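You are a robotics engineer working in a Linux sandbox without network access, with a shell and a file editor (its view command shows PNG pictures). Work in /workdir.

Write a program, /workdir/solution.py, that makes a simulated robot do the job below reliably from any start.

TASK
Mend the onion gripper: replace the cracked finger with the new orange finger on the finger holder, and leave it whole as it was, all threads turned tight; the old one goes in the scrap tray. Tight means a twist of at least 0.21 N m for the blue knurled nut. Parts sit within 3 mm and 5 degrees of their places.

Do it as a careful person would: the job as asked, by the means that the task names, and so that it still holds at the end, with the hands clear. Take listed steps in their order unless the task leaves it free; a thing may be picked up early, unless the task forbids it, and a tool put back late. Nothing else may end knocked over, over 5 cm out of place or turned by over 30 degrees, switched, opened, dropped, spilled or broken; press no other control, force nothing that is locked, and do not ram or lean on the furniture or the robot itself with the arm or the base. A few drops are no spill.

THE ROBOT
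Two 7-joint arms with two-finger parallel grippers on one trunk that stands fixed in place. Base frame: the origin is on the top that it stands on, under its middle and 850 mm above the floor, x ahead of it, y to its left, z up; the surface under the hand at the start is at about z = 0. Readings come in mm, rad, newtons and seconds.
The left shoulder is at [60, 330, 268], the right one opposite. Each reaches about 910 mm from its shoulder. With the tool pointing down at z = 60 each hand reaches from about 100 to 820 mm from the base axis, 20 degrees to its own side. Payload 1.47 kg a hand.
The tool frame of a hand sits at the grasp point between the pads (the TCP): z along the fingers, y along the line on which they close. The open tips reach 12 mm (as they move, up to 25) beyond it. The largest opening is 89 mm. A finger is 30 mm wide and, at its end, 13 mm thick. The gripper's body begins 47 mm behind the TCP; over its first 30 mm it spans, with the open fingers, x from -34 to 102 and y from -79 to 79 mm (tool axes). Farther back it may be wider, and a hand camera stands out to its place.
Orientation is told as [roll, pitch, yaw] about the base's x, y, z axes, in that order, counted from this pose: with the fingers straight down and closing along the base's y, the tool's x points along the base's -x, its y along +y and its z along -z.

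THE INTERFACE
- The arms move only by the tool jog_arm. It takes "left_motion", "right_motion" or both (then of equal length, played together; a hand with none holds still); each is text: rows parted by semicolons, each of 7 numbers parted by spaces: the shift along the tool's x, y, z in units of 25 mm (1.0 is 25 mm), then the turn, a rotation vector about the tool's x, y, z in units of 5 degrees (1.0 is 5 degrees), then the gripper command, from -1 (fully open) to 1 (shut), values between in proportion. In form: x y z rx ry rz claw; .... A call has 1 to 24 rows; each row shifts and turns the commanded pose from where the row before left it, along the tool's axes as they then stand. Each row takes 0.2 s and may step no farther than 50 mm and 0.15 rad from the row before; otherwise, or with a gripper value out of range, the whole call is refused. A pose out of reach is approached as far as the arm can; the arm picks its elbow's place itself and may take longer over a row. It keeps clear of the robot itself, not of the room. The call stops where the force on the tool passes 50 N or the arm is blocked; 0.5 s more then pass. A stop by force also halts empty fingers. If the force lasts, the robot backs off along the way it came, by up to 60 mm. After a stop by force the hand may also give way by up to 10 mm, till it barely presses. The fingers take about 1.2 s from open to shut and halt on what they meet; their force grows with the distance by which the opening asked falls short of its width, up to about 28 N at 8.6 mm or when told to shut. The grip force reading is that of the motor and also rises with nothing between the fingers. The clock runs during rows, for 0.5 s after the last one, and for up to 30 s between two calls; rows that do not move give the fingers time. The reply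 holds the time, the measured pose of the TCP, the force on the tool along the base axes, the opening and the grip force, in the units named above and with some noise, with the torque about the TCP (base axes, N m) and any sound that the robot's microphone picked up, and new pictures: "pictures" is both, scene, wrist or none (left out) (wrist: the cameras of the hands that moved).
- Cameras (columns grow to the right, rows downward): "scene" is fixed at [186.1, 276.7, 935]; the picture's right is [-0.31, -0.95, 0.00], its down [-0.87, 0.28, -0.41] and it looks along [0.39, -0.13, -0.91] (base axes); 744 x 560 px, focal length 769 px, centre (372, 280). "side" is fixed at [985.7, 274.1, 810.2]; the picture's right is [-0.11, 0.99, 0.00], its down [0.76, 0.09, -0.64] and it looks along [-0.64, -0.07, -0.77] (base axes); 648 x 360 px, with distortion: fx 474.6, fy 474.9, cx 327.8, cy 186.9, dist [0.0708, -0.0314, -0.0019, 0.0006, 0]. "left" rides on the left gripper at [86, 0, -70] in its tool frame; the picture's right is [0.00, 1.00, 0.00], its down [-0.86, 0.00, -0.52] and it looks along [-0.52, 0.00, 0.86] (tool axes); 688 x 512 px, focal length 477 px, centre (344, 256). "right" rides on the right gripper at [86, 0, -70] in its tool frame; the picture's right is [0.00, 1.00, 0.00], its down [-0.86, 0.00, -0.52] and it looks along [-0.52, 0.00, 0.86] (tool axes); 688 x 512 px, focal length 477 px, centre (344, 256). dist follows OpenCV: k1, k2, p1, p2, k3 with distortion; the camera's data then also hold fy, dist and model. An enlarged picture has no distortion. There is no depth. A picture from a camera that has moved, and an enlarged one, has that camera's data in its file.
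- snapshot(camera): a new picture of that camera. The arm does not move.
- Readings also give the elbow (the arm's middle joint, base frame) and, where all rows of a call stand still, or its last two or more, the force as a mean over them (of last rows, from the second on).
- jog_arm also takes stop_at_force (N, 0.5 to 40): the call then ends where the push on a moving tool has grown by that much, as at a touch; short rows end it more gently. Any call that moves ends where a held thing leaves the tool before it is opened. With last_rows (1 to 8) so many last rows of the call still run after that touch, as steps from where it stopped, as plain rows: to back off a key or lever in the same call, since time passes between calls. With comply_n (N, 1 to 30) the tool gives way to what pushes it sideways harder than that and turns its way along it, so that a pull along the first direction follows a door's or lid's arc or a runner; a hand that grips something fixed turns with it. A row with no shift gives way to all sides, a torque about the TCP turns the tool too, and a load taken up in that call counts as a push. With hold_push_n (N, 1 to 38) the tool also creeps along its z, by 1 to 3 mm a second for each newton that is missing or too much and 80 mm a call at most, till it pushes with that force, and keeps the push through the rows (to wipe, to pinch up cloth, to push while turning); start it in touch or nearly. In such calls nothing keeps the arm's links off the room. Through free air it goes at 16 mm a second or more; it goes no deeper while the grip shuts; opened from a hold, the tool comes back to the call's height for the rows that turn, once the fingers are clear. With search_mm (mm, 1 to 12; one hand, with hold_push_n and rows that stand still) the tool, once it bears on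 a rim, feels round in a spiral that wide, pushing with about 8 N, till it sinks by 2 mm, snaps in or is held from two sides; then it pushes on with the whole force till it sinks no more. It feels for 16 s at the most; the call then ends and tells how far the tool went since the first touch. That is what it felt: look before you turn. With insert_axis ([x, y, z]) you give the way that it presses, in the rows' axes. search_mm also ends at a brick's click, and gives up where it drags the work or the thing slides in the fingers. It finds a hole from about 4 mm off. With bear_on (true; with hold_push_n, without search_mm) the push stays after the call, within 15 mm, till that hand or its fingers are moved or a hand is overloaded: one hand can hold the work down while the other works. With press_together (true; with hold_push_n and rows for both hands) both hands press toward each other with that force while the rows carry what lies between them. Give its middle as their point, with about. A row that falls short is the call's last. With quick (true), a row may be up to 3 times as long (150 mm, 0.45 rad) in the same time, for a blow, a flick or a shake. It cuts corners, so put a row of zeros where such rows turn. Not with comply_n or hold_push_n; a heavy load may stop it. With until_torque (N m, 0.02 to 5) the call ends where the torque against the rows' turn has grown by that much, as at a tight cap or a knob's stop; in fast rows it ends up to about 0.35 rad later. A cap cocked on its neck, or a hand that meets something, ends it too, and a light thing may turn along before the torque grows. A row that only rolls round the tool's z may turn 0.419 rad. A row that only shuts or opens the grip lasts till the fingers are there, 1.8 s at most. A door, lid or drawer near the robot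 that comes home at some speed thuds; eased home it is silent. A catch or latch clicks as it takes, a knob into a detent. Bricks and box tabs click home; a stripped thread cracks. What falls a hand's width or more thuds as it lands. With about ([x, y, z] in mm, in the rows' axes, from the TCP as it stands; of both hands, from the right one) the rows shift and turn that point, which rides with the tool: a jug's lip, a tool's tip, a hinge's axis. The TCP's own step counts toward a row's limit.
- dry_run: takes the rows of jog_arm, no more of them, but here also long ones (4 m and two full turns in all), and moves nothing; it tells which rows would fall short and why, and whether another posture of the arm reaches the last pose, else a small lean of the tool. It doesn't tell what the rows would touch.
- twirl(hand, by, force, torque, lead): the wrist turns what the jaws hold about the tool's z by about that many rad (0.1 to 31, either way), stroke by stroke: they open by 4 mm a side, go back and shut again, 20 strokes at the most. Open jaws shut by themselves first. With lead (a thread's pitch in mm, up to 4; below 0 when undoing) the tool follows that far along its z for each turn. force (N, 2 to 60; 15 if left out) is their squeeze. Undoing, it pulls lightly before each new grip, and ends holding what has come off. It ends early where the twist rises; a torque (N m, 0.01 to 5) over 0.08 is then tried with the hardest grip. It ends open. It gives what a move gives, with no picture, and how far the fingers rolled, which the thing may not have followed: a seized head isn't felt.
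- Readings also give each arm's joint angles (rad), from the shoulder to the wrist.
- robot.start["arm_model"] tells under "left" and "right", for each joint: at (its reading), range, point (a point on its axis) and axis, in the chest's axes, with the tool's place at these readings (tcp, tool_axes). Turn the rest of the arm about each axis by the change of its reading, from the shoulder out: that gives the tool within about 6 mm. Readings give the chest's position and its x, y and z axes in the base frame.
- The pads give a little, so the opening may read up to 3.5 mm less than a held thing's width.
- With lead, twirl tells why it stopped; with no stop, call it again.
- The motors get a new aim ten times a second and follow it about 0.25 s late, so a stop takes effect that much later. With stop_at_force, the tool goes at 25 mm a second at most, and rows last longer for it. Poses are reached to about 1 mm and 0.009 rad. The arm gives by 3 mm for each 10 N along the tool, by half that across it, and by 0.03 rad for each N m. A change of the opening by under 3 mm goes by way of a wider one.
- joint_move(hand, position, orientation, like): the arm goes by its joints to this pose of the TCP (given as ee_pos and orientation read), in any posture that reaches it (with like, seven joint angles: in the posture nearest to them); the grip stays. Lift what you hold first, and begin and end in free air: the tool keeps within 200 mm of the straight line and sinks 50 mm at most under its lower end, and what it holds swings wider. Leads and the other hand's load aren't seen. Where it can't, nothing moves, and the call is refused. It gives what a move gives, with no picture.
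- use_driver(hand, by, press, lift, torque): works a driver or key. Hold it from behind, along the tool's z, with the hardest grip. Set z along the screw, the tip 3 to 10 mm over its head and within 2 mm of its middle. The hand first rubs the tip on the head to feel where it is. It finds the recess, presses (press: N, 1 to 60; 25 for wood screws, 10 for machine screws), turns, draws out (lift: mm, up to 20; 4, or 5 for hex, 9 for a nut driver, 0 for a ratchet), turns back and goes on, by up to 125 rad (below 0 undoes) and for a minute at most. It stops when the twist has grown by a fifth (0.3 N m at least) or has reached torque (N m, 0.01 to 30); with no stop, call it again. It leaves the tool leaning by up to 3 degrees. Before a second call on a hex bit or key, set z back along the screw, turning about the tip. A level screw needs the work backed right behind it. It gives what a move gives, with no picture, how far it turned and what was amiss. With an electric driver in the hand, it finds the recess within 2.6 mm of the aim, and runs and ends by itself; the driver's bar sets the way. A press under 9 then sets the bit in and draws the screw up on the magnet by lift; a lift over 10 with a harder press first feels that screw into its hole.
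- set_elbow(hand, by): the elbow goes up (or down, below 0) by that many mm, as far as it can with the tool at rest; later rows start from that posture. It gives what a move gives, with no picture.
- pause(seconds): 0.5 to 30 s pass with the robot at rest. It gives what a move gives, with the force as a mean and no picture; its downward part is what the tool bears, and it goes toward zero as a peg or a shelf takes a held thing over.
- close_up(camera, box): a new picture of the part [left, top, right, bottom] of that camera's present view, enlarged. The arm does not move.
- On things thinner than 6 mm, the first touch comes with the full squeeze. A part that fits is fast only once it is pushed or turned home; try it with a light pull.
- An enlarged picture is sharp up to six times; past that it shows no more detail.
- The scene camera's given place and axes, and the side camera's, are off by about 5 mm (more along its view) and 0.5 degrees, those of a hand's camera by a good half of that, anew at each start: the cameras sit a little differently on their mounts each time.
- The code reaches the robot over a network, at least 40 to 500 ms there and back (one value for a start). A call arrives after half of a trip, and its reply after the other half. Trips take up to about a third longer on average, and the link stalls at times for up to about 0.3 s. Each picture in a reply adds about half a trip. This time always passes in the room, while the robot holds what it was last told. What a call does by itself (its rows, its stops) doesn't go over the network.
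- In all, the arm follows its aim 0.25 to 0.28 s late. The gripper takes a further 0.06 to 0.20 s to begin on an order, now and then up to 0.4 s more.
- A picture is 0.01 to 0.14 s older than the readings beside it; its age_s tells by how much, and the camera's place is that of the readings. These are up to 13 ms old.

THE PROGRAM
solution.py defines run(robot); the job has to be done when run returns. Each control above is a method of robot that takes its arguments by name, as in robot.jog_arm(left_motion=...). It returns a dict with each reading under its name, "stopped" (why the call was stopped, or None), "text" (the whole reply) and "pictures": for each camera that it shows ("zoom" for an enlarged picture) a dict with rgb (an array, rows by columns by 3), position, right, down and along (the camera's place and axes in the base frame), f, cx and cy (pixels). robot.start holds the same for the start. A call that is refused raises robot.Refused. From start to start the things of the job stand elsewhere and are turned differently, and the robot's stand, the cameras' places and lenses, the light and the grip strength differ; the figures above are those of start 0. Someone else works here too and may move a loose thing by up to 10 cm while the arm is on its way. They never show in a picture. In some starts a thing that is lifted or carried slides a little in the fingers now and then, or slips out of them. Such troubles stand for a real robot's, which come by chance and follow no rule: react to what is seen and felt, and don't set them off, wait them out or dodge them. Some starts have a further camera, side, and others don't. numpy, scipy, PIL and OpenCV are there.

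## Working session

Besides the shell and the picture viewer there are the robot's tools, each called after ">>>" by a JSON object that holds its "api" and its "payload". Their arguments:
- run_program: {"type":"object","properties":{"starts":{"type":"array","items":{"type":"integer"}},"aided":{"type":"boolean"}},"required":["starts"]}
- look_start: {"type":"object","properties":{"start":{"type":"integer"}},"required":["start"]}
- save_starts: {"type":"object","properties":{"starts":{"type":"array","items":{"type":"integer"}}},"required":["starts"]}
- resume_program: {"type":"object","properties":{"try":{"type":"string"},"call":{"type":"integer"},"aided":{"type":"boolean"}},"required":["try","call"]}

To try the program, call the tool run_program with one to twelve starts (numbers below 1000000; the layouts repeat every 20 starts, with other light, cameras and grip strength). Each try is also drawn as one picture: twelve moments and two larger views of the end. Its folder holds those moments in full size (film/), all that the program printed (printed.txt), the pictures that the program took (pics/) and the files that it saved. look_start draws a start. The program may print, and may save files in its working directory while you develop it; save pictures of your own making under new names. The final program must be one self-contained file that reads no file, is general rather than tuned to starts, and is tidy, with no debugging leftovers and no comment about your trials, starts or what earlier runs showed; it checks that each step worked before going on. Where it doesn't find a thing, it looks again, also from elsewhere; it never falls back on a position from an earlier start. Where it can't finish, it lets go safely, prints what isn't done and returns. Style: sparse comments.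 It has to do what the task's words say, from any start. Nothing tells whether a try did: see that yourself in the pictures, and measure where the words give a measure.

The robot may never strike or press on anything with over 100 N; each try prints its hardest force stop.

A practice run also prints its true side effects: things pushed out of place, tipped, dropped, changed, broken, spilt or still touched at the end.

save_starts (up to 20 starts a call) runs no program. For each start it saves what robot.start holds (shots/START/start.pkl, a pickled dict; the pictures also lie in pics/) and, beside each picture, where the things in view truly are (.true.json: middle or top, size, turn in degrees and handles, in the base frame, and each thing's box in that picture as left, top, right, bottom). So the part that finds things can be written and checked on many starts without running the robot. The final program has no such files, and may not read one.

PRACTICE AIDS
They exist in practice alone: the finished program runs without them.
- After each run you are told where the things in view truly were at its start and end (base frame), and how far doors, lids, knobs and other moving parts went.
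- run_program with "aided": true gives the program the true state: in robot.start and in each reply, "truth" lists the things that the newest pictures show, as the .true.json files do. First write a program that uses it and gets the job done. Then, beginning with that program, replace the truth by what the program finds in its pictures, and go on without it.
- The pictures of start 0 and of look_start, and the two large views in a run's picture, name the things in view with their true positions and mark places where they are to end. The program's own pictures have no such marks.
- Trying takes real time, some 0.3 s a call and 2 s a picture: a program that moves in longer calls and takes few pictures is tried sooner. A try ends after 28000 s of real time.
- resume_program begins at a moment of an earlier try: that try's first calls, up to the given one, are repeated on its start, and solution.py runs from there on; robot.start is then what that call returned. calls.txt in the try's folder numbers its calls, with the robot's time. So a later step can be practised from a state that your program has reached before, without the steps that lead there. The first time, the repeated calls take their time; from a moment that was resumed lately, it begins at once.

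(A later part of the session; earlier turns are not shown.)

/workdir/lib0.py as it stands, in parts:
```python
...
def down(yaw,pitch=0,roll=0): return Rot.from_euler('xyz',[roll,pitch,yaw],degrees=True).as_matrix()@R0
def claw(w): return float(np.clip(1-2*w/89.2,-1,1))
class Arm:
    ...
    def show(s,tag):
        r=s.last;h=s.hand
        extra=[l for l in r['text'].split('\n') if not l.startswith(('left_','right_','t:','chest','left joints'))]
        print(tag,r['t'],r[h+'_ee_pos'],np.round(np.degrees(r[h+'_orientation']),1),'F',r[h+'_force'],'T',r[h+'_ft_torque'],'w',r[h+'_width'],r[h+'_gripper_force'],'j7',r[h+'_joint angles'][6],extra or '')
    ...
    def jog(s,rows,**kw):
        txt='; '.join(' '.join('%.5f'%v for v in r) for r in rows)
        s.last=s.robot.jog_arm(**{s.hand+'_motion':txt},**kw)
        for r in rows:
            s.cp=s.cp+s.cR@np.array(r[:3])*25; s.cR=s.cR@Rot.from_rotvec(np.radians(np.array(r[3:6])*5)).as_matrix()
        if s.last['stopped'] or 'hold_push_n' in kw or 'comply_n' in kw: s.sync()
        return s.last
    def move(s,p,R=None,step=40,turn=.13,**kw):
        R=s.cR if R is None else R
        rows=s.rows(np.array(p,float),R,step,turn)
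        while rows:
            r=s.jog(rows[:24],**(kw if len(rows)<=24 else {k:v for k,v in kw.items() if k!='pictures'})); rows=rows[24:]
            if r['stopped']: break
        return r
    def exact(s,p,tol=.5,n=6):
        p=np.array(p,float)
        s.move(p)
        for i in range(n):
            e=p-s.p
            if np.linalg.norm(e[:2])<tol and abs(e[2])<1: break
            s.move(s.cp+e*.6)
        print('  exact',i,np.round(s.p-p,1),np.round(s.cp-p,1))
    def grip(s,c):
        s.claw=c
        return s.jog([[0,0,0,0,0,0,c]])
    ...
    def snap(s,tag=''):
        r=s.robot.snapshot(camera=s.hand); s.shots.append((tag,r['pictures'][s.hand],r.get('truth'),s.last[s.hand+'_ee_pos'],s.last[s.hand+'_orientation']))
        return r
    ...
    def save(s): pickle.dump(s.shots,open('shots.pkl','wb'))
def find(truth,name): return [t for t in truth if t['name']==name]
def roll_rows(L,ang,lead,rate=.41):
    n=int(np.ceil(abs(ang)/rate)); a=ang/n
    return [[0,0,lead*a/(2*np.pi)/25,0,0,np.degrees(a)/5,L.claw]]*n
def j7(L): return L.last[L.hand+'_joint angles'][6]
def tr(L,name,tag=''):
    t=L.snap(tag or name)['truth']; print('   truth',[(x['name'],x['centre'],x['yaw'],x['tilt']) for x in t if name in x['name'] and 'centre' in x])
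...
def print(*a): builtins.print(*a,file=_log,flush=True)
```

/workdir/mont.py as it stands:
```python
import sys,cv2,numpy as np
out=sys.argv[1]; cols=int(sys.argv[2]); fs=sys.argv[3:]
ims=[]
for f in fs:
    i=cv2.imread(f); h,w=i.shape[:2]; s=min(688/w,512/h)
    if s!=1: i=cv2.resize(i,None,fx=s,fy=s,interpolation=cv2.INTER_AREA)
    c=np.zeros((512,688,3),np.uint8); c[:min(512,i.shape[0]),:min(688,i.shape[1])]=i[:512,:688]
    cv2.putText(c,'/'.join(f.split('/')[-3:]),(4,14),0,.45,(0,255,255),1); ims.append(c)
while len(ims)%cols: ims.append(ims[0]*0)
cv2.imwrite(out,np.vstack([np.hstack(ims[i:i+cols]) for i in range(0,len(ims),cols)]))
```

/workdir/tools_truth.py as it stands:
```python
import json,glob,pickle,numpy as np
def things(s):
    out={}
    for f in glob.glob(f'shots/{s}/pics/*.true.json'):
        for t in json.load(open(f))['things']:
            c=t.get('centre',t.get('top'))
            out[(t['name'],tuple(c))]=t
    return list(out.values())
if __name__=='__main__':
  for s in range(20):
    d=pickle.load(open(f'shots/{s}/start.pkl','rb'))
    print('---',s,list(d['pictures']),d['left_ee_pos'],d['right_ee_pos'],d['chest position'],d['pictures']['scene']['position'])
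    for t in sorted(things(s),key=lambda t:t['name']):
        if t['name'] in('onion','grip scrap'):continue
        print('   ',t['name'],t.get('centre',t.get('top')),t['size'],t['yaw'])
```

```bash
cd /workdir && python3 tools_truth.py | head -150; ls runs/007_start28 runs/007_start28/pics runs/006_start3/pics
```

```text
--- 0 ['scene', 'right', 'left', 'side'] [315.7, 430.9, 386.3] [462.9, 3.9, 361.3] [-0.1, 0.1, 268.1] [186.1 276.7 935. ]
    blue knurled nut [543.0, 382.0, 149.0] [30.0, 30.0, 16.0] 161.0
    cracked finger [554.0, 414.0, 76.0] [28.0, 20.0, 96.0] 161.0
    finger holder [435.0, 195.0, 47.0] [60.0, 60.0, 94.0] 70.0
    onion gripper [537.0, 365.0, 77.0] [130.0, 135.0, 153.0] 161.0
    orange finger [531.0, 350.0, 76.0] [28.0, 20.0, 96.0] 161.0
    orange finger [575.0, 371.0, 76.0] [28.0, 20.0, 96.0] -109.0
    orange finger [510.0, 393.0, 76.0] [28.0, 20.0, 96.0] -109.0
    orange finger [435.0, 195.0, 62.0] [28.0, 20.0, 96.0] 70.0
    round cover [542.0, 382.0, 132.0] [86.0, 86.0, 17.0] 161.0
    scrap tray [594.0, 69.0, 13.0] [150.0, 72.0, 26.0] 69.0
--- 1 ['scene', 'right', 'left', 'side'] [333.3, 491.2, 387.8] [461.8, 26.5, 333.3] [-0.2, 0.1, 267.9] [135.  246.6 919.8]
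    blue knurled nut [459.0, 315.0, 149.0] [30.0, 30.0, 16.0] 171.0
    cracked finger [464.0, 348.0, 76.0] [28.0, 20.0, 96.0] 171.0
    finger holder [475.0, 81.0, 47.0] [60.0, 60.0, 94.0] 59.0
    onion gripper [456.0, 298.0, 77.0] [130.0, 135.0, 153.0] 171.0
    orange finger [454.0, 281.0, 76.0] [28.0, 20.0, 96.0] 171.0
    orange finger [493.0, 310.0, 76.0] [28.0, 20.0, 96.0] -99.0
    orange finger [425.0, 320.0, 76.0] [28.0, 20.0, 96.0] -99.0
    orange finger [475.0, 81.0, 62.0] [28.0, 20.0, 96.0] 59.0
    round cover [459.0, 315.0, 132.0] [86.0, 86.0, 17.0] 172.0
    scrap tray [589.0, 128.0, 13.0] [150.0, 72.0, 26.0] 89.0
--- 2 ['scene', 'right', 'left', 'side'] [344.7, 531.0, 369.4] [318.6, 34.4, 408.5] [0.1, 0.1, 268.1] [1572.5  177.3  481.4]
    blue knurled nut [479.0, 379.0, 149.0] [30.0, 30.0, 16.0] -177.0
    cracked finger [477.0, 412.0, 76.0] [28.0, 20.0, 96.0] -177.0
    onion gripper [480.0, 361.0, 77.0] [130.0, 135.0, 153.0] -177.0
    orange finger [481.0, 345.0, 76.0] [28.0, 20.0, 96.0] -177.0
    orange finger [513.0, 381.0, 76.0] [28.0, 20.0, 96.0] -87.0
    orange finger [445.0, 377.0, 76.0] [28.0, 20.0, 96.0] -87.0
    orange finger [583.0, 193.0, 62.0] [28.0, 20.0, 96.0] 51.0
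    round cover [479.0, 379.0, 132.0] [86.0, 86.0, 17.0] -177.0
--- 3 ['scene', 'right', 'left', 'side'] [413.3, 423.5, 392.8] [390.6, 29.2, 368.0] [0.0, 0.0, 267.9] [750.7 100.1 928.3]
    blue knurled nut [550.0, 376.0, 149.0] [30.0, 30.0, 16.0] -176.0
    cracked finger [547.0, 410.0, 76.0] [28.0, 20.0, 96.0] -176.0
    finger holder [500.0, 155.0, 47.0] [60.0, 60.0, 94.0] 86.0
    onion gripper [551.0, 359.0, 77.0] [130.0, 135.0, 153.0] -176.0
    orange finger [552.0, 343.0, 76.0] [28.0, 20.0, 96.0] -176.0
    orange finger [584.0, 379.0, 76.0] [28.0, 20.0, 96.0] -86.0
    orange finger [516.0, 374.0, 76.0] [28.0, 20.0, 96.0] -86.0
    orange finger [500.0, 155.0, 62.0] [28.0, 20.0, 96.0] 86.0
    round cover [549.0, 376.0, 132.0] [86.0, 86.0, 17.0] -175.0
    scrap tray [547.0, 18.0, 13.0] [150.0, 72.0, 26.0] 120.0
--- 4 ['scene', 'right', 'left', 'side'] [304.3, 471.9, 390.4] [388.7, 48.4, 317.5] [0.1, -0.1, 268.2] [1065.2  658.   380.5]
    blue knurled nut [500.0, 371.0, 149.0] [30.0, 30.0, 16.0] -172.0
    cracked finger [496.0, 405.0, 76.0] [28.0, 20.0, 96.0] -172.0
    finger holder [472.0, 210.0, 47.0] [60.0, 60.0, 94.0] 79.0
    onion gripper [503.0, 354.0, 77.0] [130.0, 135.0, 153.0] -172.0
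    orange finger [505.0, 338.0, 76.0] [28.0, 20.0, 96.0] -172.0
    orange finger [534.0, 376.0, 76.0] [28.0, 20.0, 96.0] -82.0
    orange finger [467.0, 366.0, 76.0] [28.0, 20.0, 96.0] -82.0
    orange finger [472.0, 210.0, 62.0] [28.0, 20.0, 96.0] 79.0
    round cover [500.0, 371.0, 132.0] [86.0, 86.0, 17.0] -172.0
    scrap tray [531.0, 57.0, 13.0] [150.0, 72.0, 26.0] 72.0
--- 5 ['scene', 'right', 'left', 'side'] [410.4, 488.9, 397.0] [390.8, 24.6, 416.6] [0.1, 0.1, 268.1] [-103.6  682.1  394.3]
    blue knurled nut [574.0, 397.0, 149.0] [30.0, 30.0, 16.0] 177.0
    cracked finger [576.0, 431.0, 76.0] [28.0, 20.0, 96.0] 177.0
    finger holder [518.0, 140.0, 47.0] [60.0, 60.0, 94.0] 69.0
    onion gripper [573.0, 380.0, 77.0] [130.0, 135.0, 153.0] 177.0
    orange finger [572.0, 363.0, 76.0] [28.0, 20.0, 96.0] 177.0
    orange finger [608.0, 395.0, 76.0] [28.0, 20.0, 96.0] -93.0
    orange finger [540.0, 399.0, 76.0] [28.0, 20.0, 96.0] -93.0
    orange finger [518.0, 140.0, 62.0] [28.0, 20.0, 96.0] 69.0
    round cover [574.0, 397.0, 132.0] [86.0, 86.0, 17.0] 177.0
--- 6 ['scene', 'right', 'left', 'side'] [379.8, 497.7, 330.9] [388.6, 47.7, 323.0] [0.2, 0.0, 268.0] [ 287.4 1289.5  482. ]
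    blue knurled nut [478.0, 367.0, 149.0] [30.0, 30.0, 16.0] 170.0
    cracked finger [484.0, 400.0, 76.0] [28.0, 20.0, 96.0] 170.0
    finger holder [503.0, 141.0, 47.0] [60.0, 60.0, 94.0] 103.0
    onion gripper [475.0, 350.0, 77.0] [130.0, 135.0, 153.0] 170.0
    orange finger [472.0, 333.0, 76.0] [28.0, 20.0, 96.0] 170.0
    orange finger [512.0, 361.0, 76.0] [28.0, 20.0, 96.0] -100.0
    orange finger [445.0, 372.0, 76.0] [28.0, 20.0, 96.0] -100.0
    orange finger [503.0, 141.0, 62.0] [28.0, 20.0, 96.0] 103.0
    round cover [478.0, 367.0, 132.0] [86.0, 86.0, 17.0] 170.0
    scrap tray [597.0, -16.0, 13.0] [150.0, 72.0, 26.0] 72.0
--- 7 ['scene', 'right', 'left', 'side'] [336.7, 510.1, 359.4] [318.1, 36.9, 419.3] [0.0, 0.1, 267.8] [1931.9 -293.2  452.8]
    blue knurled nut [519.0, 381.0, 149.0] [30.0, 30.0, 16.0] 164.0
    cracked finger [528.0, 413.0, 76.0] [28.0, 20.0, 96.0] 164.0
    finger holder [511.0, 122.0, 47.0] [60.0, 60.0, 94.0] 130.0
    onion gripper [514.0, 364.0, 77.0] [130.0, 135.0, 153.0] 164.0
    orange finger [510.0, 348.0, 76.0] [28.0, 20.0, 96.0] 164.0
    orange finger [552.0, 371.0, 76.0] [28.0, 20.0, 96.0] -106.0
    orange finger [486.0, 390.0, 76.0] [28.0, 20.0, 96.0] -106.0
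    orange finger [511.0, 122.0, 62.0] [28.0, 20.0, 96.0] 130.0
    round cover [519.0, 381.0, 132.0] [86.0, 86.0, 17.0] 164.0
--- 8 ['scene', 'right', 'left', 'side'] [339.4, 365.0, 395.6] [315.1, 58.2, 414.3] [-0.1, -0.0, 267.9] [685.1 199.4 942.7]
    blue knurled nut [563.0, 381.0, 149.0] [30.0, 30.0, 16.0] 162.0
    cracked finger [574.0, 413.0, 76.0] [28.0, 20.0, 96.0] 162.0
    onion gripper [557.0, 364.0, 77.0] [130.0, 135.0, 153.0] 162.0
    orange finger [552.0, 348.0, 76.0] [28.0, 20.0, 96.0] 162.0
    orange finger [595.0, 370.0, 76.0] [28.0, 20.0, 96.0] -108.0
    orange finger [531.0, 392.0, 76.0] [28.0, 20.0, 96.0] -108.0
    orange finger [575.0, 233.0, 62.0] [28.0, 20.0, 96.0] 92.0
    round cover [563.0, 381.0, 132.0] [86.0, 86.0, 17.0] 162.0
--- 9 ['scene', 'right', 'left', 'side'] [314.6, 410.2, 378.6] [391.3, 16.3, 418.4] [0.1, 0.3, 267.9] [657.5 118.1 964.7]
    blue knurled nut [513.0, 370.0, 149.0] [30.0, 30.0, 16.0] 166.0
    cracked finger [521.0, 403.0, 76.0] [28.0, 20.0, 96.0] 166.0
    finger holder [502.0, 181.0, 47.0] [60.0, 60.0, 94.0] 98.0
    onion gripper [509.0, 353.0, 77.0] [130.0, 135.0, 153.0] 166.0
    orange finger [505.0, 337.0, 76.0] [28.0, 20.0, 96.0] 166.0
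    orange finger [546.0, 362.0, 76.0] [28.0, 20.0, 96.0] -104.0
    orange finger [480.0, 378.0, 76.0] [28.0, 20.0, 96.0] -104.0
    orange finger [502.0, 181.0, 62.0] [28.0, 20.0, 96.0] 98.0
    round cover [513.0, 370.0, 132.0] [86.0, 86.0, 17.0] 166.0
--- 10 ['scene', 'right', 'left', 'side'] [385.9, 526.7, 335.5] [318.7, 33.7, 414.7] [-0.0, 0.2, 268.0] [ 446.1  -81.8 1329. ]
    blue knurled nut [596.0, 370.0, 149.0] [30.0, 30.0, 16.0] 175.0
    cracked finger [599.0, 404.0, 76.0] [28.0, 20.0, 96.0] 175.0
    finger holder [465.0, 262.0, 47.0] [60.0, 60.0, 94.0] 100.0
    onion gripper [595.0, 353.0, 77.0] [130.0, 135.0, 153.0] 175.0
    orange finger [593.0, 336.0, 76.0] [28.0, 20.0, 96.0] 175.0
    orange finger [630.0, 367.0, 76.0] [28.0, 20.0, 96.0] -95.0
    orange finger [562.0, 373.0, 76.0] [28.0, 20.0, 96.0] -95.0
    orange finger [465.0, 262.0, 62.0] [28.0, 20.0, 96.0] 100.0
    round cover [596.0, 371.0, 132.0] [86.0, 86.0, 17.0] 174.0
--- 11 ['scene', 'right', 'left', 'side'] [377.6, 517.7, 349.9] [385.1, 70.5, 351.5] [0.1, -0.0, 268.0] [787.2 715.6 740.2]
    blue knurled nut [513.0, 371.0, 149.0] [30.0, 30.0, 16.0] 178.0
    cracked finger [515.0, 405.0, 76.0] [28.0, 20.0, 96.0] 178.0
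    finger holder [488.0, 181.0, 47.0] [60.0, 60.0, 94.0] 123.0
    onion gripper [513.0, 353.0, 77.0] [130.0, 135.0, 153.0] 178.0
    orange finger [512.0, 337.0, 76.0] [28.0, 20.0, 96.0] 178.0
    orange finger [547.0, 370.0, 76.0] [28.0, 20.0, 96.0] -92.0
    orange finger [479.0, 372.0, 76.0] [28.0, 20.0, 96.0] -92.0
    orange finger [488.0, 181.0, 62.0] [28.0, 20.0, 96.0] 123.0
    round cover [513.0, 371.0, 132.0] [86.0, 86.0, 17.0] 178.0
    scrap tray [587.0, 22.0, 13.0] [150.0, 72.0, 26.0] 106.0
--- 12 ['scene', 'right', 'left', 'side'] [343.2, 406.1, 403.2] [390.6, 29.2, 355.9] [0.2, 0.1, 268.0] [869.6 -47.1 816.8]
    blue knurled nut [568.0, 375.0, 149.0] [30.0, 30.0, 16.0] 178.0
    cracked finger [569.0, 408.0, 76.0] [28.0, 20.0, 96.0] 178.0
    finger holder [499.0, 180.0, 47.0] [60.0, 60.0, 94.0] 92.0
    onion gripper [568.0, 357.0, 77.0] [130.0, 135.0, 153.0] 178.0
    orange finger [567.0, 341.0, 76.0] [28.0, 20.0, 96.0] 178.0
    orange finger [602.0, 374.0, 76.0] [28.0, 20.0, 96.0] -92.0
    orange finger [534.0, 376.0, 76.0] [28.0, 20.0, 96.0] -92.0
    orange finger [499.0, 180.0, 62.0] [28.0, 20.0, 96.0] 92.0
    round cover [568.0, 375.0, 132.0] [86.0, 86.0, 17.0] 177.0
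    scrap tray [499.0, 53.0, 13.0] [150.0, 72.0, 26.0] 99.0
--- 13 ['scene', 'right', 'left', 'side'] [400.0, 354.1, 317.2] [460.9, -39.5, 350.1] [-0.0, 0.1, 267.9] [965.3 457.6 697.5]
    blue knurled nut [552.0, 324.0, 149.0] [30.0, 30.0, 16.0] -175.0
    cracked finger [549.0, 357.0, 76.0] [28.0, 20.0, 96.0] -175.0
    finger holder [477.0, 58.0, 47.0] [60.0, 60.0, 94.0] 77.0
    onion gripper [553.0, 306.0, 77.0] [130.0, 135.0, 153.0] -175.0
    orange finger [554.0, 290.0, 76.0] [28.0, 20.0, 96.0] -175.0
    orange finger [585.0, 326.0, 76.0] [28.0, 20.0, 96.0] -85.0
    orange finger [518.0, 321.0, 76.0] [28.0, 20.0, 96.0] -85.0
    orange finger [477.0, 58.0, 62.0] [28.0, 20.0, 96.0] 77.0
    round cover [551.0, 323.0, 132.0] [86.0, 86.0, 17.0] -175.0
    scrap tray [582.0, -14.0, 13.0] [150.0, 72.0, 26.0] 82.0
--- 14 ['scene', 'right', 'left', 'side'] [68.2, 730.3, 321.0] [315.7, 55.0, 378.6] [-0.1, -0.0, 267.9] [ 140.  1545.3  499.1]
    blue knurled nut [225.0, 526.0, 149.0] [30.0, 30.0, 16.0] -164.0
    cracked finger [215.0, 558.0, 76.0] [28.0, 20.0, 96.0] -164.0
    finger holder [285.0, 275.0, 47.0] [60.0, 60.0, 94.0] 114.0
runs/006_start3/pics:
000_left.json
000_left.png
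000_right.json
000_right.png
000_scene.json
000_scene.png
000_side.json
000_side.png
067_left.json
067_left.png
070_left.json
070_left.png
076_left.json
076_left.png
079_left.json
079_left.png
086_left.json
086_left.png
088_left.json
088_left.png
095_left.json
095_left.png
098_left.json
098_left.png
100_left.json
100_left.png
107_left.json
107_left.png
110_left.json
110_left.png
112_left.json
112_left.png

runs/007_start28:
calls.txt
film
film.png
pics
printed.txt
shots.pkl
solution.py

runs/007_start28/pics:
000_left.json
000_left.png
000_right.json
000_right.png
000_scene.json
000_scene.png
000_side.json
000_side.png
004_left.json
004_left.png
006_left.json
006_left.png
008_left.json
008_left.png
011_left.json
011_left.png
014_left.json
014_left.png
020_left.json
020_left.png
022_left.json
022_left.png
025_left.json
025_left.png
```

View /workdir/start0/pics/000_scene.png

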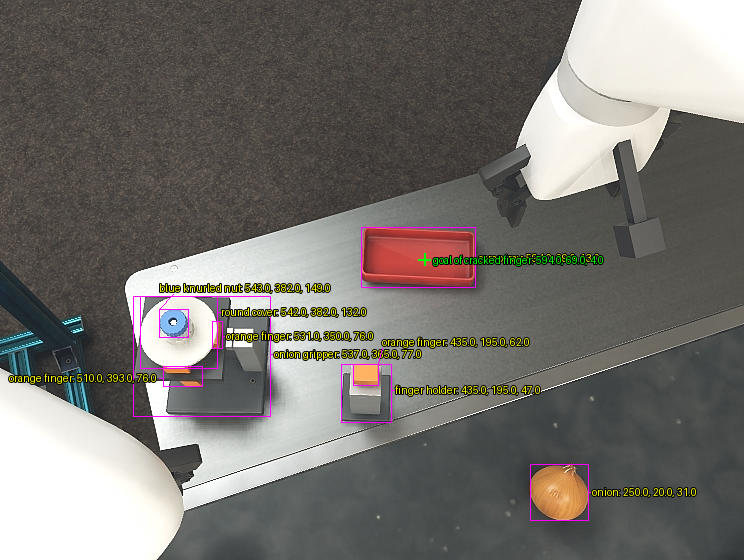

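View /workdir/start0/pics/000_left.png

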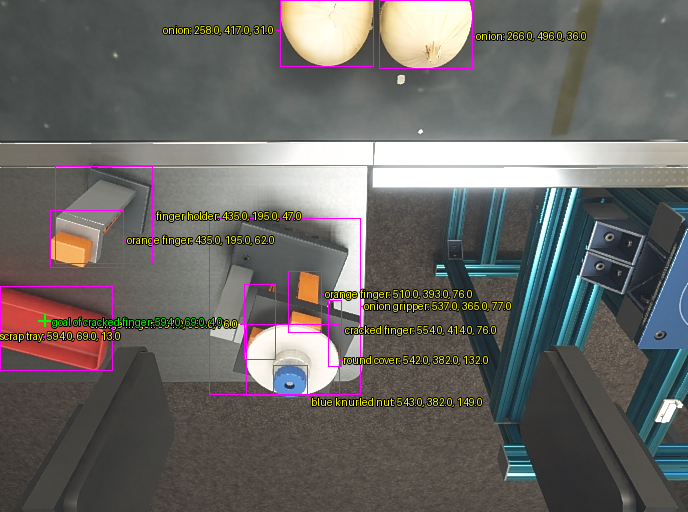

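```bash
cd /workdir && python3 tools_truth.py | sed -n '150,230p' | grep -v "orange finger\|round cover\|cracked"; python3 mont.py tmp/a.png 3 runs/006_start3/pics/{067,070,076,079,086,088,095,098,100}_left.png; cat runs/006_start3/log.txt | tail -40; tail -30 runs/006_start3/calls.txt | cut -c1-200
```

```text
    finger holder [285.0, 275.0, 47.0] [60.0, 60.0, 94.0] 114.0
    onion gripper [229.0, 509.0, 77.0] [130.0, 135.0, 153.0] -164.0
    scrap tray [383.0, 272.0, 13.0] [150.0, 72.0, 26.0] 86.0
--- 15 ['scene', 'right', 'left', 'side'] [332.2, 482.8, 388.5] [389.0, 45.4, 331.9] [0.1, 0.1, 268.0] [1468.4  644.7  504.5]
    blue knurled nut [558.0, 367.0, 149.0] [30.0, 30.0, 16.0] -178.0
    finger holder [436.0, 257.0, 47.0] [60.0, 60.0, 94.0] 88.0
    onion gripper [558.0, 349.0, 77.0] [130.0, 135.0, 153.0] -178.0
    scrap tray [512.0, 110.0, 13.0] [150.0, 72.0, 26.0] -6.0
--- 16 ['scene', 'right', 'left', 'side'] [420.3, 511.9, 317.4] [391.4, 7.9, 376.0] [-0.0, 0.2, 268.0] [ 34.3 722.3 644.7]
    blue knurled nut [497.0, 359.0, 149.0] [30.0, 30.0, 16.0] 179.0
    finger holder [525.0, 116.0, 47.0] [60.0, 60.0, 94.0] 121.0
    onion gripper [497.0, 342.0, 77.0] [130.0, 135.0, 153.0] 179.0
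--- 17 ['scene', 'right', 'left', 'side'] [405.4, 353.9, 405.0] [391.2, 14.2, 393.5] [-0.2, -0.1, 268.2] [1012.   -20.4  694. ]
    blue knurled nut [585.0, 317.0, 149.0] [30.0, 30.0, 16.0] 177.0
    finger holder [525.0, 102.0, 47.0] [60.0, 60.0, 94.0] 102.0
    onion gripper [584.0, 300.0, 77.0] [130.0, 135.0, 153.0] 177.0
--- 18 ['scene', 'right', 'left', 'side'] [446.1, 471.1, 323.4] [384.2, 76.2, 368.2] [0.0, 0.1, 267.9] [704.9 191.8 912.9]
    blue knurled nut [446.0, 364.0, 149.0] [30.0, 30.0, 16.0] -173.0
    finger holder [479.0, 104.0, 47.0] [60.0, 60.0, 94.0] 100.0
    onion gripper [449.0, 347.0, 77.0] [130.0, 135.0, 153.0] -173.0
    scrap tray [574.0, 114.0, 13.0] [150.0, 72.0, 26.0] 85.0
--- 19 ['scene', 'right', 'left', 'side'] [392.9, 488.0, 405.4] [384.1, 75.6, 338.7] [0.0, 0.0, 268.0] [1961.2  289.3  440.1]
    blue knurled nut [418.0, 375.0, 149.0] [30.0, 30.0, 16.0] -169.0
    finger holder [449.0, 221.0, 47.0] [60.0, 60.0, 94.0] 104.0
    onion gripper [422.0, 357.0, 77.0] [130.0, 135.0, 153.0] -169.0
    scrap tray [561.0, 5.0, 13.0] [150.0, 72.0, 26.0] 119.0
59 127.3 s snapshot
60 128.9 s jog_arm
61 130.3 s jog_arm
62 131.5 s jog_arm
63 132.6 s jog_arm
64 134.4 s jog_arm
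65 134.8 s snapshot
66 138.3 s jog_arm
67 138.7 s snapshot
68 141.5 s jog_arm
69 143.4 s jog_arm
70 144.8 s jog_arm
71 146.8 s jog_arm
72 148.6 s jog_arm
73 149.0 s snapshot
74 152.3 s jog_arm
75 152.8 s snapshot
76 154.8 s jog_arm
77 155.2 s snapshot
78 157.0 s jog_arm
79 158.3 s jog_arm
80 159.4 s jog_arm
81 160.6 s jog_arm
82 162.1 s jog_arm
83 162.5 s snapshot
84 164.6 s jog_arm
85 167.1 s jog_arm
86 167.5 s snapshot
87 169.1 s jog_arm
88 169.5 s snapshotcat: runs/006_start3/log.txt: No such file or directory
```

View /workdir/tmp/a.png

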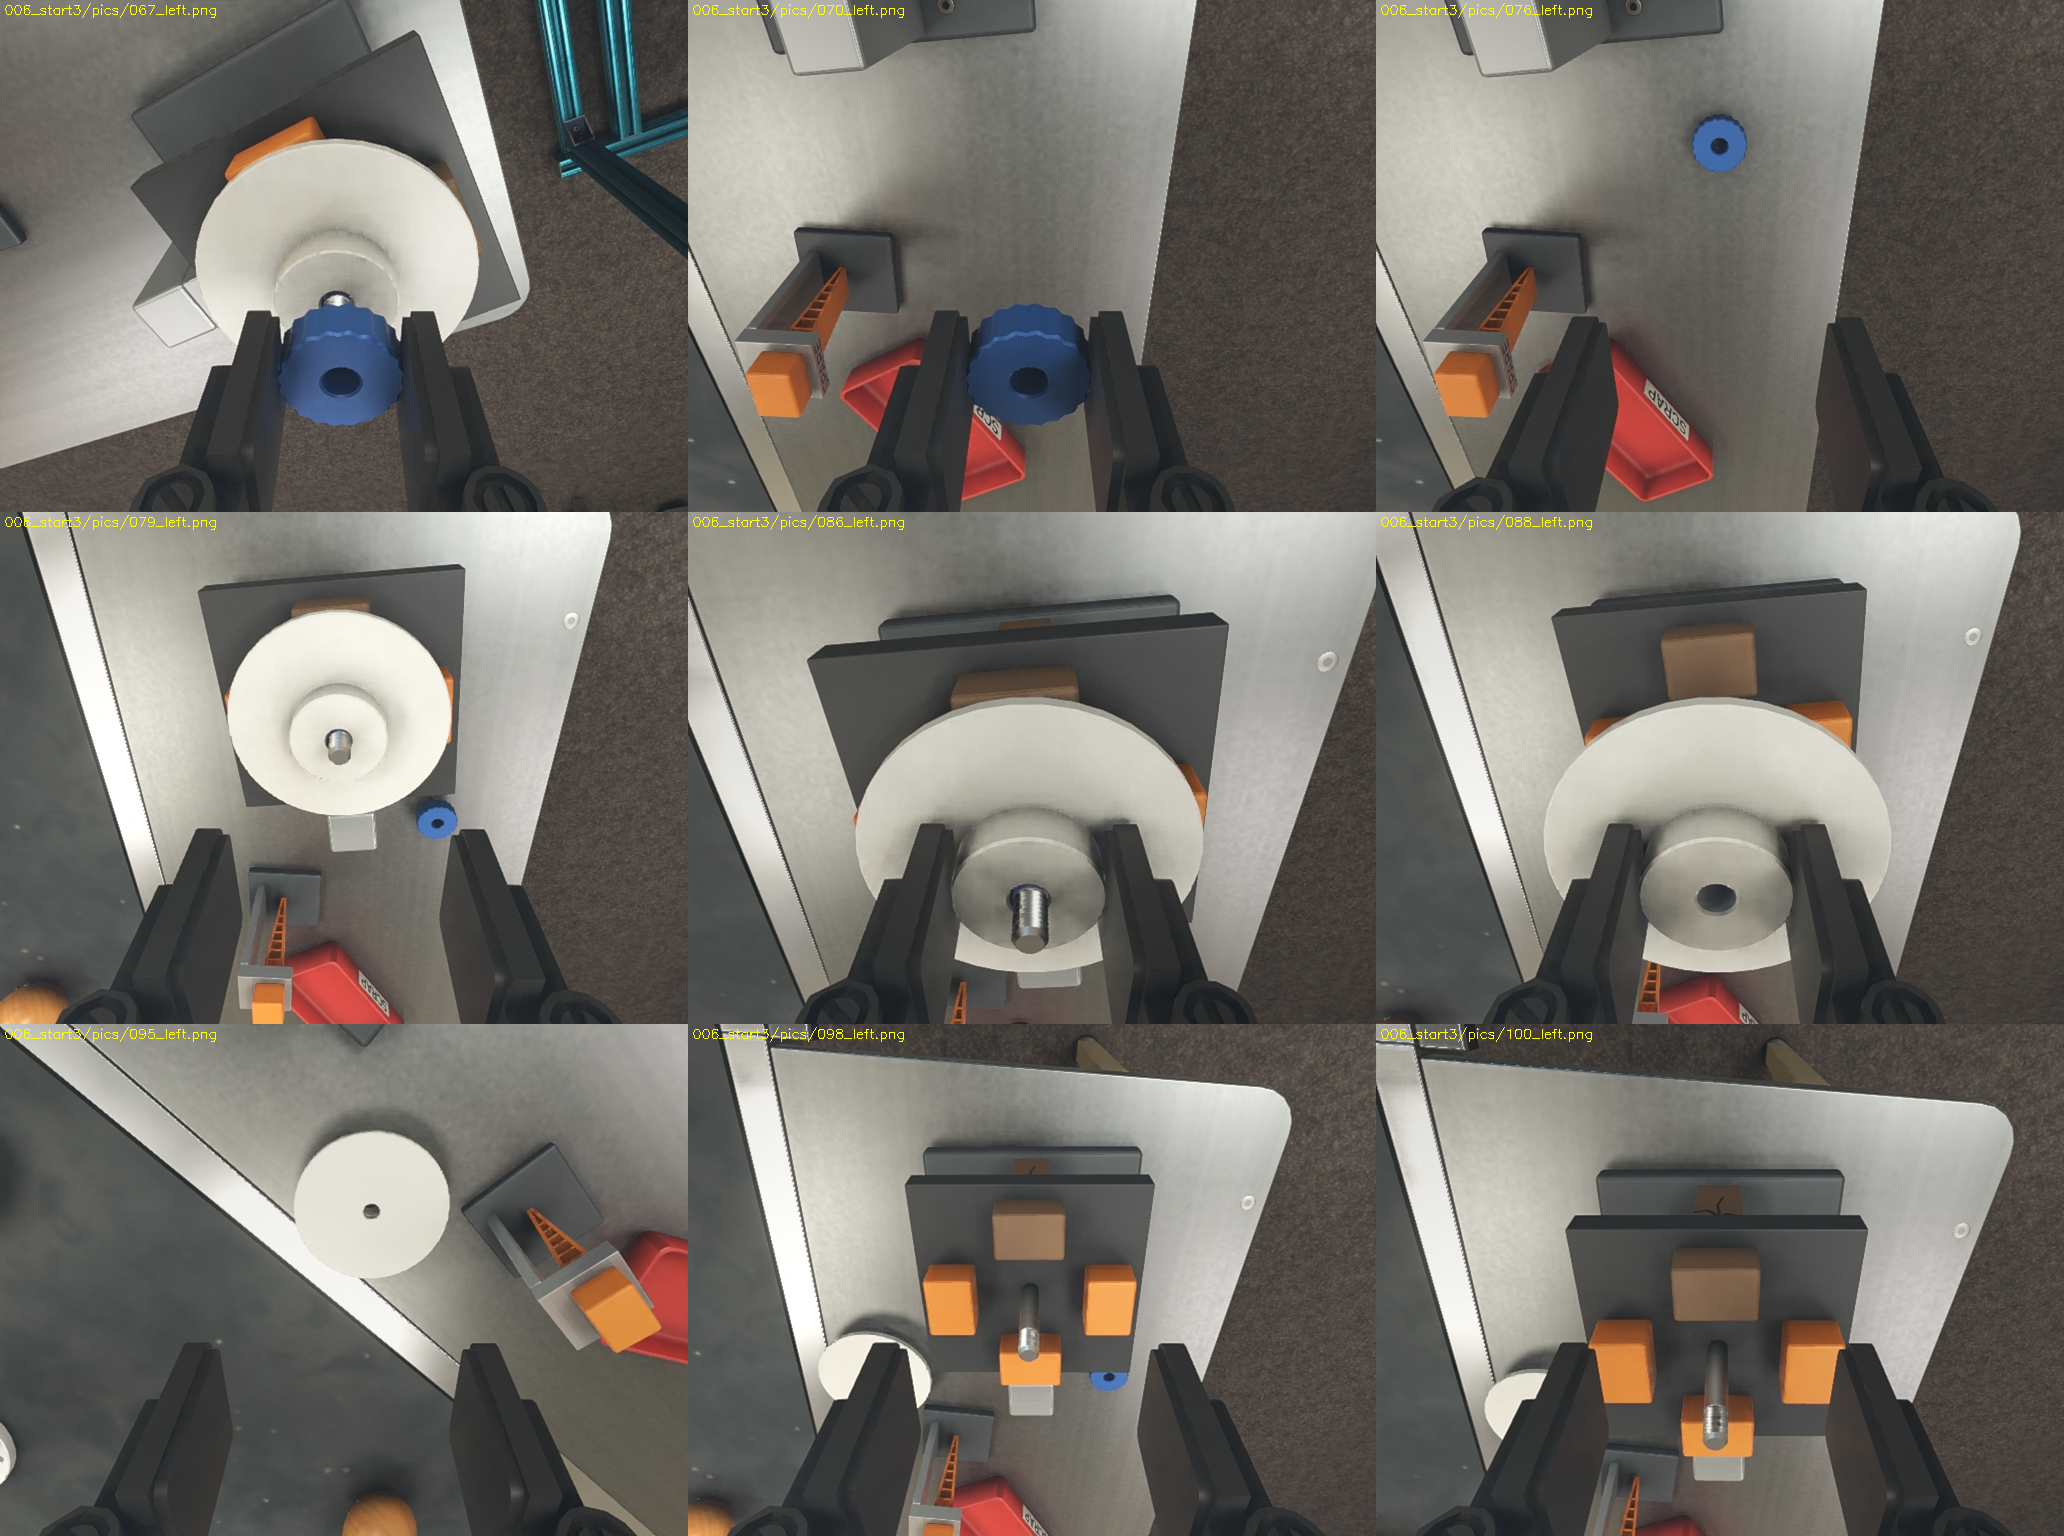

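```bash
cd /workdir && python3 mont.py tmp/a.png 3 runs/006_start3/pics/{107,110,112}_left.png; sed -n '/^def run/,$p' runs/006_start3/solution.py; tail -c 3000 runs/006_start3/printed.txt; head -5 runs/006_start3/calls.txt
```

```text
def run(robot):
    L=Arm(robot,'left')
    nut=np.array([549.5,376.3,0])
    L.claw=claw(50)
    L.move(nut+[0,0,230],down(-90)); L.show('above')
    L.jog(roll_rows(L,j7(L)+2.7,0)); L.show('wound'); print(L.last['text'])
    L.exact(nut+[0,0,171],tol=.7,n=3); L.show('at')
    z=171
    for i in range(10):
        L.grip(1); L.show('grip')
        if i==0:
            for k in range(4):
                L.jog(roll_rows(L,-.08,1.25)); L.show('break')
        L.jog(roll_rows(L,j7(L)-2.7,1.25)); L.show('undone')
        p=L.cp.copy()
        if i>=6:
            r=L.move(p+[0,0,7],step=1.5,stop_at_force=4); L.show('pull')
            if not r['stopped']: break
            L.move(p)
        L.grip(claw(40))
        L.jog(roll_rows(L,j7(L)+2.7,0)); L.show('back')
    tr(L,'nut')
    L.move(L.cp+[0,0,30]); 
    L.move([620,240,200],down(-90)); tr(L,'nut')
    L.move([620,240,35]); L.move([620,240,20],step=1.5,stop_at_force=3); L.show('set')
    L.grip(claw(50)); L.move([620,240,200]); tr(L,'nut')
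    L.move(nut+[0,0,230]); tr(L,'cover')
    L.grip(claw(55))
    L.exact(nut+[0,0,155],tol=.7,n=3); L.grip(1); L.show('cover grip'); tr(L,'cover')
    L.move(L.cp+[0,0,45],step=4); L.show('lifted'); tr(L,'cover')
    L.move([440,255,200],down(-150)); L.show('over')
    L.move([440,255,40]); L.move([440,255,20],step=1.5,stop_at_force=3); L.show('set')
    L.grip(claw(55)); L.move([440,255,200]); tr(L,'cover')
    L.move(nut+[0,34,230],down(-86)); tr(L,'finger')
    L.move(nut+[0,34,190],down(-86)); tr(L,'finger')
    L.grip(claw(42))
    c=np.array([547.2,410,0])
    L.exact(c+[0,0,135],tol=.7,n=3); L.grip(1); L.show('finger grip'); tr(L,'cracked')
    L.move(L.cp+[0,0,20],step=4); L.show('lifted')
    L.move(L.cp+[0,0,80],step=10); L.show('lifted'); tr(L,'cracked')
    L.move(L.cp+[0,0,40]); tr(L,'cracked')
    L.save()
0] w 29.0 27.2 j7 -2.676 
undone 109.8 [550.4, 376.8, 180.9] [  0.   -0.2 -22.4] F [4.6, -2.8, -1.5] T [-0.06, -0.11, 0.03] w 29.0 27.5 j7 2.672 
pull 111.8 [549.6, 377.8, 186.1] [  0.1  -0.2 -22.2] F [0.3, 0.2, -0.6] T [0.02, 0.05, -0.01] w 29.0 28.0 j7 2.672 
   truth [('blue knurled nut', [549.0, 378.0, 164.0], 52.0, 1)]
   truth [('blue knurled nut', [619.0, 242.0, 178.0], -16.0, 1)]
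set 121.2 [618.8, 241.3, 30.7] [ -0.2   0.2 -90.2] F [0.5, -0.1, 0.3] T [0.0, -0.03, -0.02] w 29.0 27.6 j7 1.904 ["stopped in row 6 (left hand): the force on the tool changed by as much as was asked; the commanded pose now lies on the row's line, as far along as the tool got"]
   truth [('blue knurled nut', [619.0, 242.0, 8.0], -16.0, 0)]
   truth [('round cover', [549.0, 377.0, 133.0], -175.0, 0)]
  exact 2 [-0.2 -0.2  0.1] [ 0.2  0.9 -1.9]
cover grip 134.4 [549.1, 376.3, 155.2] [ -0.2   0.2 -90.5] F [-0.2, -1.1, 0.2] T [-0.02, -0.03, 0.0] w 35.6 28.1 j7 1.508 
   truth [('round cover', [549.0, 377.0, 133.0], -175.0, 0)]
lifted 138.3 [549.2, 376.9, 198.9] [ -0.2   0.2 -90.5] F [-0.6, -1.2, 0.2] T [-0.02, -0.02, -0.01] w 35.6 28.5 j7 1.492 
   truth [('round cover', [549.0, 377.0, 176.0], -175.0, 0)]
over 141.5 [467.1, 286.1, 202.1] [   0.3    0.2 -135.7] F [1.2, 0.1, 0.6] T [0.01, 0.02, -0.01] w 0.2 23.0 j7 0.815 ['stopped in row 9 (left hand): the held thing left the tool; the commanded pose is now the measured one']
set 144.8 [441.8, 257.0, 41.5] [   0.4    0.8 -135.4] F [0.3, 0.5, 0.8] T [-0.02, -0.02, -0.01] w 0.2 22.2 j7 1.054 ["stopped in row 3 (left hand): the force on the tool changed by as much as was asked; the commanded pose now lies on the row's line, as far along as the tool got"]
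   truth [('round cover', [438.0, 227.0, 9.0], 139.0, 180)]
   truth [('orange finger', [552.0, 343.0, 76.0], -175.0, 0), ('orange finger', [583.0, 379.0, 76.0], -85.0, 0), ('orange finger', [516.0, 374.0, 76.0], -85.0, 0), ('orange finger', [500.0, 155.0, 62.0], 86.0, 0), ('cracked finger', [547.0, 410.0, 76.0], -175.0, 0), ('finger holder', [500.0, 155.0, 47.0], 86.0, 0)]
   truth [('orange finger', [552.0, 343.0, 76.0], -175.0, 0), ('orange finger', [583.0, 379.0, 76.0], -85.0, 0), ('orange finger', [516.0, 374.0, 76.0], -85.0, 0), ('orange finger', [500.0, 155.0, 62.0], 86.0, 0), ('cracked finger', [547.0, 410.0, 76.0], -175.0, 0), ('finger holder', [500.0, 155.0, 47.0], 86.0, 0)]
  exact 2 [ 0.  -0.3  0.4] [ 1.  -1.   2.6]
finger grip 162.1 [547.2, 409.8, 135.6] [ -0.5  -0.5 -85.9] F [-0.1, -0.3, 0.2] T [0.01, -0.02, -0.01] w 27.5 27.8 j7 1.517 
   truth [('cracked finger', [547.0, 410.0, 76.0], -176.0, 0)]
lifted 164.6 [546.7, 409.0, 155.2] [ -0.4  -0.3 -85.9] F [1.0, 0.4, -0.8] T [0.06, -0.07, 0.03] w 27.5 28.5 j7 1.511 
lifted 167.1 [548.1, 410.5, 235.4] [ -0.5  -0.5 -85.9] F [-0.6, -0.5, -0.2] T [-0.02, -0.01, 0.02] w 27.5 27.6 j7 1.489 
   truth [('cracked finger', [548.0, 411.0, 176.0], -176.0, 0)]
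   truth [('cracked finger', [548.0, 411.0, 216.0], -176.0, 0)]
1 3.4 s jog_arm
2 6.5 s jog_arm
3 7.9 s jog_arm
4 9.0 s jog_arm
5 10.1 s jog_arm
```

View /workdir/tmp/a.png

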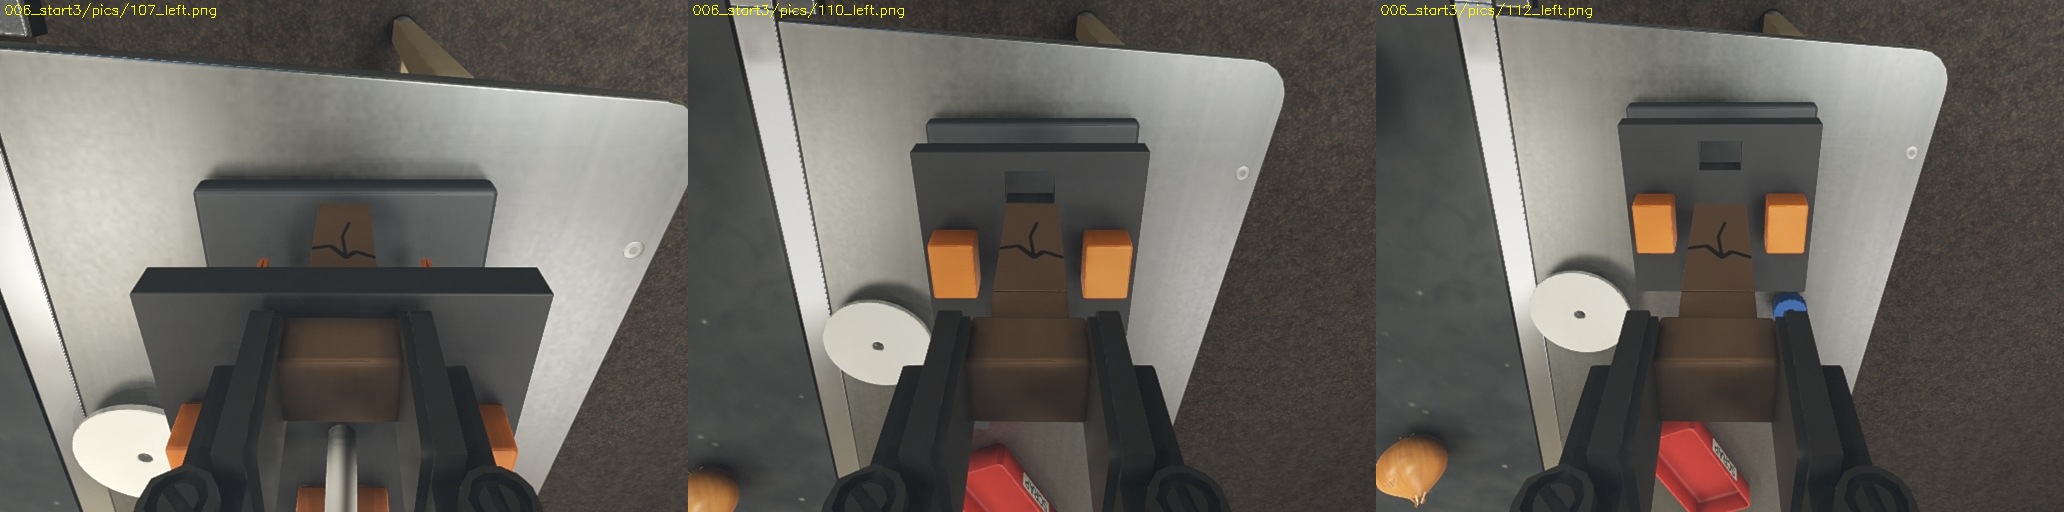

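```bash
cd /workdir && sed -n 40,70p runs/006_start3/calls.txt | tr '\n' ';' && cat lib0.py > solution.py && cat >> solution.py <<'EOF'

def finger_test(L):
    c=np.array([547.2,409.8,0]); 
    for dx,dy,dyaw in [(0,0,0),(1,0,0),(2,0,0),(-1,0,0),(-2,0,0),(3,0,0),(0,2,0),(0,4,0),(0,0,4),(0,0,8)]:
        print('--- offset',dx,dy,dyaw)
        L.move(c+[dx,dy,222],down(-86+dyaw)); L.exact(c+[dx,dy,222],tol=.4,n=4)
        for z in (205,170,145,133):
            p=L.cp.copy(); p[2]=z
            r=L.move(p,step=3,stop_at_force=3); L.show('in')
            if r['stopped']: break
        t=L.snap()['truth']; print('   truth',[(x['name'],x['centre'],x['yaw'],x['tilt']) for x in t if x['name'] in('cracked finger','onion gripper')])
        p=L.cp.copy(); p[2]=225; L.move(p,step=10)
    L.save()

def cover_test(L):
    c=np.array([549.1,376.3,0])
    for dx,dy in [(0,0),(1,0),(0,-1.5),(2,0),(-3,0),(0,0)]:
        print('--- offset',dx,dy)
        L.move(c+[dx,dy,190],down(-90)); L.exact(c+[dx,dy,190],tol=.4,n=4)
        for z in (175,152):
            p=L.cp.copy(); p[2]=z
            r=L.move(p,step=2,stop_at_force=3); L.show('in')
            if r['stopped']: break
        if r['stopped'] and L.p[2]>170:
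            r=L.jog([[0,0,0,0,0,0,1]]*3,hold_push_n=5,search_mm=4); L.show('search')
        t=L.snap()['truth']; print('   truth',[(x['name'],x['centre'],x['yaw'],x['tilt']) for x in t if x['name'] in('round cover','onion gripper')])
        if (dx,dy)==(0,0) and L.shots[1:]: break
        p=L.cp.copy(); p[2]=195; L.move(p,step=6)
    L.grip(claw(55)); L.move(L.cp+[0,0,60])
    t=L.snap()['truth']; c=np.array([*find(t,'round cover')[0]['centre'][:2],0.])
    L.move([619,241.5,200]); L.move([619,241.5,60]); L.exact([619,241.5,30.5]); L.grip(1); L.show('nut')
    L.move([619,241.5,210]); L.move(c+[0,0,200]); L.jog(roll_rows(L,j7(L)-2.7,0)); L.show('wound'); tr(L,'nut')
    for dx,dy in [(2,0),(0,-1),(0,0)]:
        print('--- offset',dx,dy)
        L.exact(c+[dx,dy,190],tol=.4,n=4)
        p=L.cp.copy(); p[2]=165
        r=L.move(p,step=1,stop_at_force=3); L.show('in'); tr(L,'nut')
        if (dx,dy)!=(0,0): L.move(L.cp+[0,0,10])
    r=L.jog([[0,0,0,0,0,0,1]]*3,hold_push_n=4); L.show('push'); tr(L,'nut')
    for k in range(4):
        L.jog(roll_rows(L,1.3,0),hold_push_n=4); L.show('turn'); tr(L,'nut')
    p=L.cp.copy()
    r=L.move(p+[0,0,7],step=1.5,stop_at_force=4); L.show('pull'); tr(L,'nut')
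    L.save()

def run(robot):
    L=Arm(robot,'left')
    if robot.start['t']>160: finger_test(L)
    else: cover_test(L)
EOF
```

```text
40 93.1 s jog_arm;41 96.8 s jog_arm;42 98.2 s jog_arm;43 99.4 s jog_arm;44 100.9 s jog_arm;45 104.6 s jog_arm;46 106.1 s jog_arm;47 109.8 s jog_arm;48 111.8 s jog_arm;49 112.2 s snapshot;50 113.5 s jog_arm;51 116.4 s jog_arm;52 116.8 s snapshot;53 119.1 s jog_arm;54 121.2 s jog_arm;55 122.7 s jog_arm;56 124.6 s jog_arm;57 125.0 s snapshot;58 126.9 s jog_arm;59 127.3 s snapshot;60 128.9 s jog_arm;61 130.3 s jog_arm;62 131.5 s jog_arm;63 132.6 s jog_arm;64 134.4 s jog_arm;65 134.8 s snapshot;66 138.3 s jog_arm;67 138.7 s snapshot;68 141.5 s jog_arm;69 143.4 s jog_arm;70 144.8 s jog_arm;
```

>>> {"api": "resume_program", "payload": {"try": "runs/006_start3", "call": 88, "aided": true}}

```text
start 3: the program ran to its end; ended at 253 s after 77 calls; force stops 0; side effects: grip worn is still touched; picture: runs/009_start3/film.png
truly, at the start (base frame, mm): onion gripper middle [551.0, 359.0, 77.0], turned -176.0 degrees; orange finger middle [552.0, 343.0, 76.0], turned -176.0 degrees; orange finger middle [584.0, 379.0, 76.0], turned -86.0 degrees; orange finger middle [516.0, 374.0, 76.0], turned -86.0 degrees; orange finger middle [500.0, 155.0, 62.0], turned 86.0 degrees; round cover middle [549.0, 376.0, 132.0], turned -175.0 degrees; blue knurled nut middle [550.0, 376.0, 149.0], turned -176.0 degrees; cracked finger middle [547.0, 410.0, 76.0], turned -176.0 degrees; grip scrap top [547.0, 18.0, 4.0], turned 120.0 degrees; onion middle [250.0, 20.0, 31.0], turned 0.0 degrees; finger holder middle [500.0, 155.0, 47.0], turned 86.0 degrees; scrap tray middle [547.0, 18.0, 13.0], turned 120.0 degrees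; onion middle [258.0, 417.0, 31.0], turned 0.0 degrees; onion middle [266.0, 496.0, 36.0], turned 0.0 degrees
truly, at the end (base frame, mm):
```

>>> {"api": "resume_program", "payload": {"try": "runs/006_start3", "call": 67, "aided": true}}

```text
start 3: the program ran to its end; ended at 290 s after 102 calls; force stops 0; side effects: grip nut is still touched; picture: runs/010_start3/film.png
truly, at the start (base frame, mm): onion gripper middle [551.0, 359.0, 77.0], turned -176.0 degrees; orange finger middle [552.0, 343.0, 76.0], turned -176.0 degrees; orange finger middle [584.0, 379.0, 76.0], turned -86.0 degrees; orange finger middle [516.0, 374.0, 76.0], turned -86.0 degrees; orange finger middle [500.0, 155.0, 62.0], turned 86.0 degrees; round cover middle [549.0, 376.0, 132.0], turned -175.0 degrees; blue knurled nut middle [550.0, 376.0, 149.0], turned -176.0 degrees; cracked finger middle [547.0, 410.0, 76.0], turned -176.0 degrees; grip scrap top [547.0, 18.0, 4.0], turned 120.0 degrees; onion middle [250.0, 20.0, 31.0], turned 0.0 degrees; finger holder middle [500.0, 155.0, 47.0], turned 86.0 degrees; scrap tray middle [547.0, 18.0, 13.0], turned 120.0 degrees; onion middle [258.0, 417.0, 31.0], turned 0.0 degrees; onion middle [266.0, 496.0, 36.0], turned 0.0 degrees
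truly, at the end (base frame, mm): onion gripper middle [551.0, 360.0, 77.0], turned -172.0 degrees; orange finger middle [554.0, 344.0, 76.0], turned -173.0 degrees; orange finger middle [582.0, 382.0, 76.0], turned -82.0 degrees; orange finger middle [516.0, 373.0, 76.0], turned -82.0 degrees; orange finger middle [500.0, 155.0, 62.0], turned 86.0 degrees; round cover middle [549.0, 378.0, 133.0], turned -171.0 degrees; blue knurled nut middle [549.0, 378.0, 156.0], turned 177.0 degrees; cracked finger middle [545.0, 411.0, 76.0], turned -172.0 degrees; grip scrap top [547.0, 18.0, 4.0], turned 120.0 degrees; finger holder middle [500.0, 155.0, 47.0], turned 86.0 degrees; onion middle [258.0, 417.0, 31.0], turned 0.0 degrees; onion middle [266.0, 496.0, 36.0], turned 0.0 degrees; onion middle [250.0, 20.0, 31.0], turned 0.0 degrees; scrap tray middle [547.0, 18.0, 13.0], turned 120.0 degrees
```

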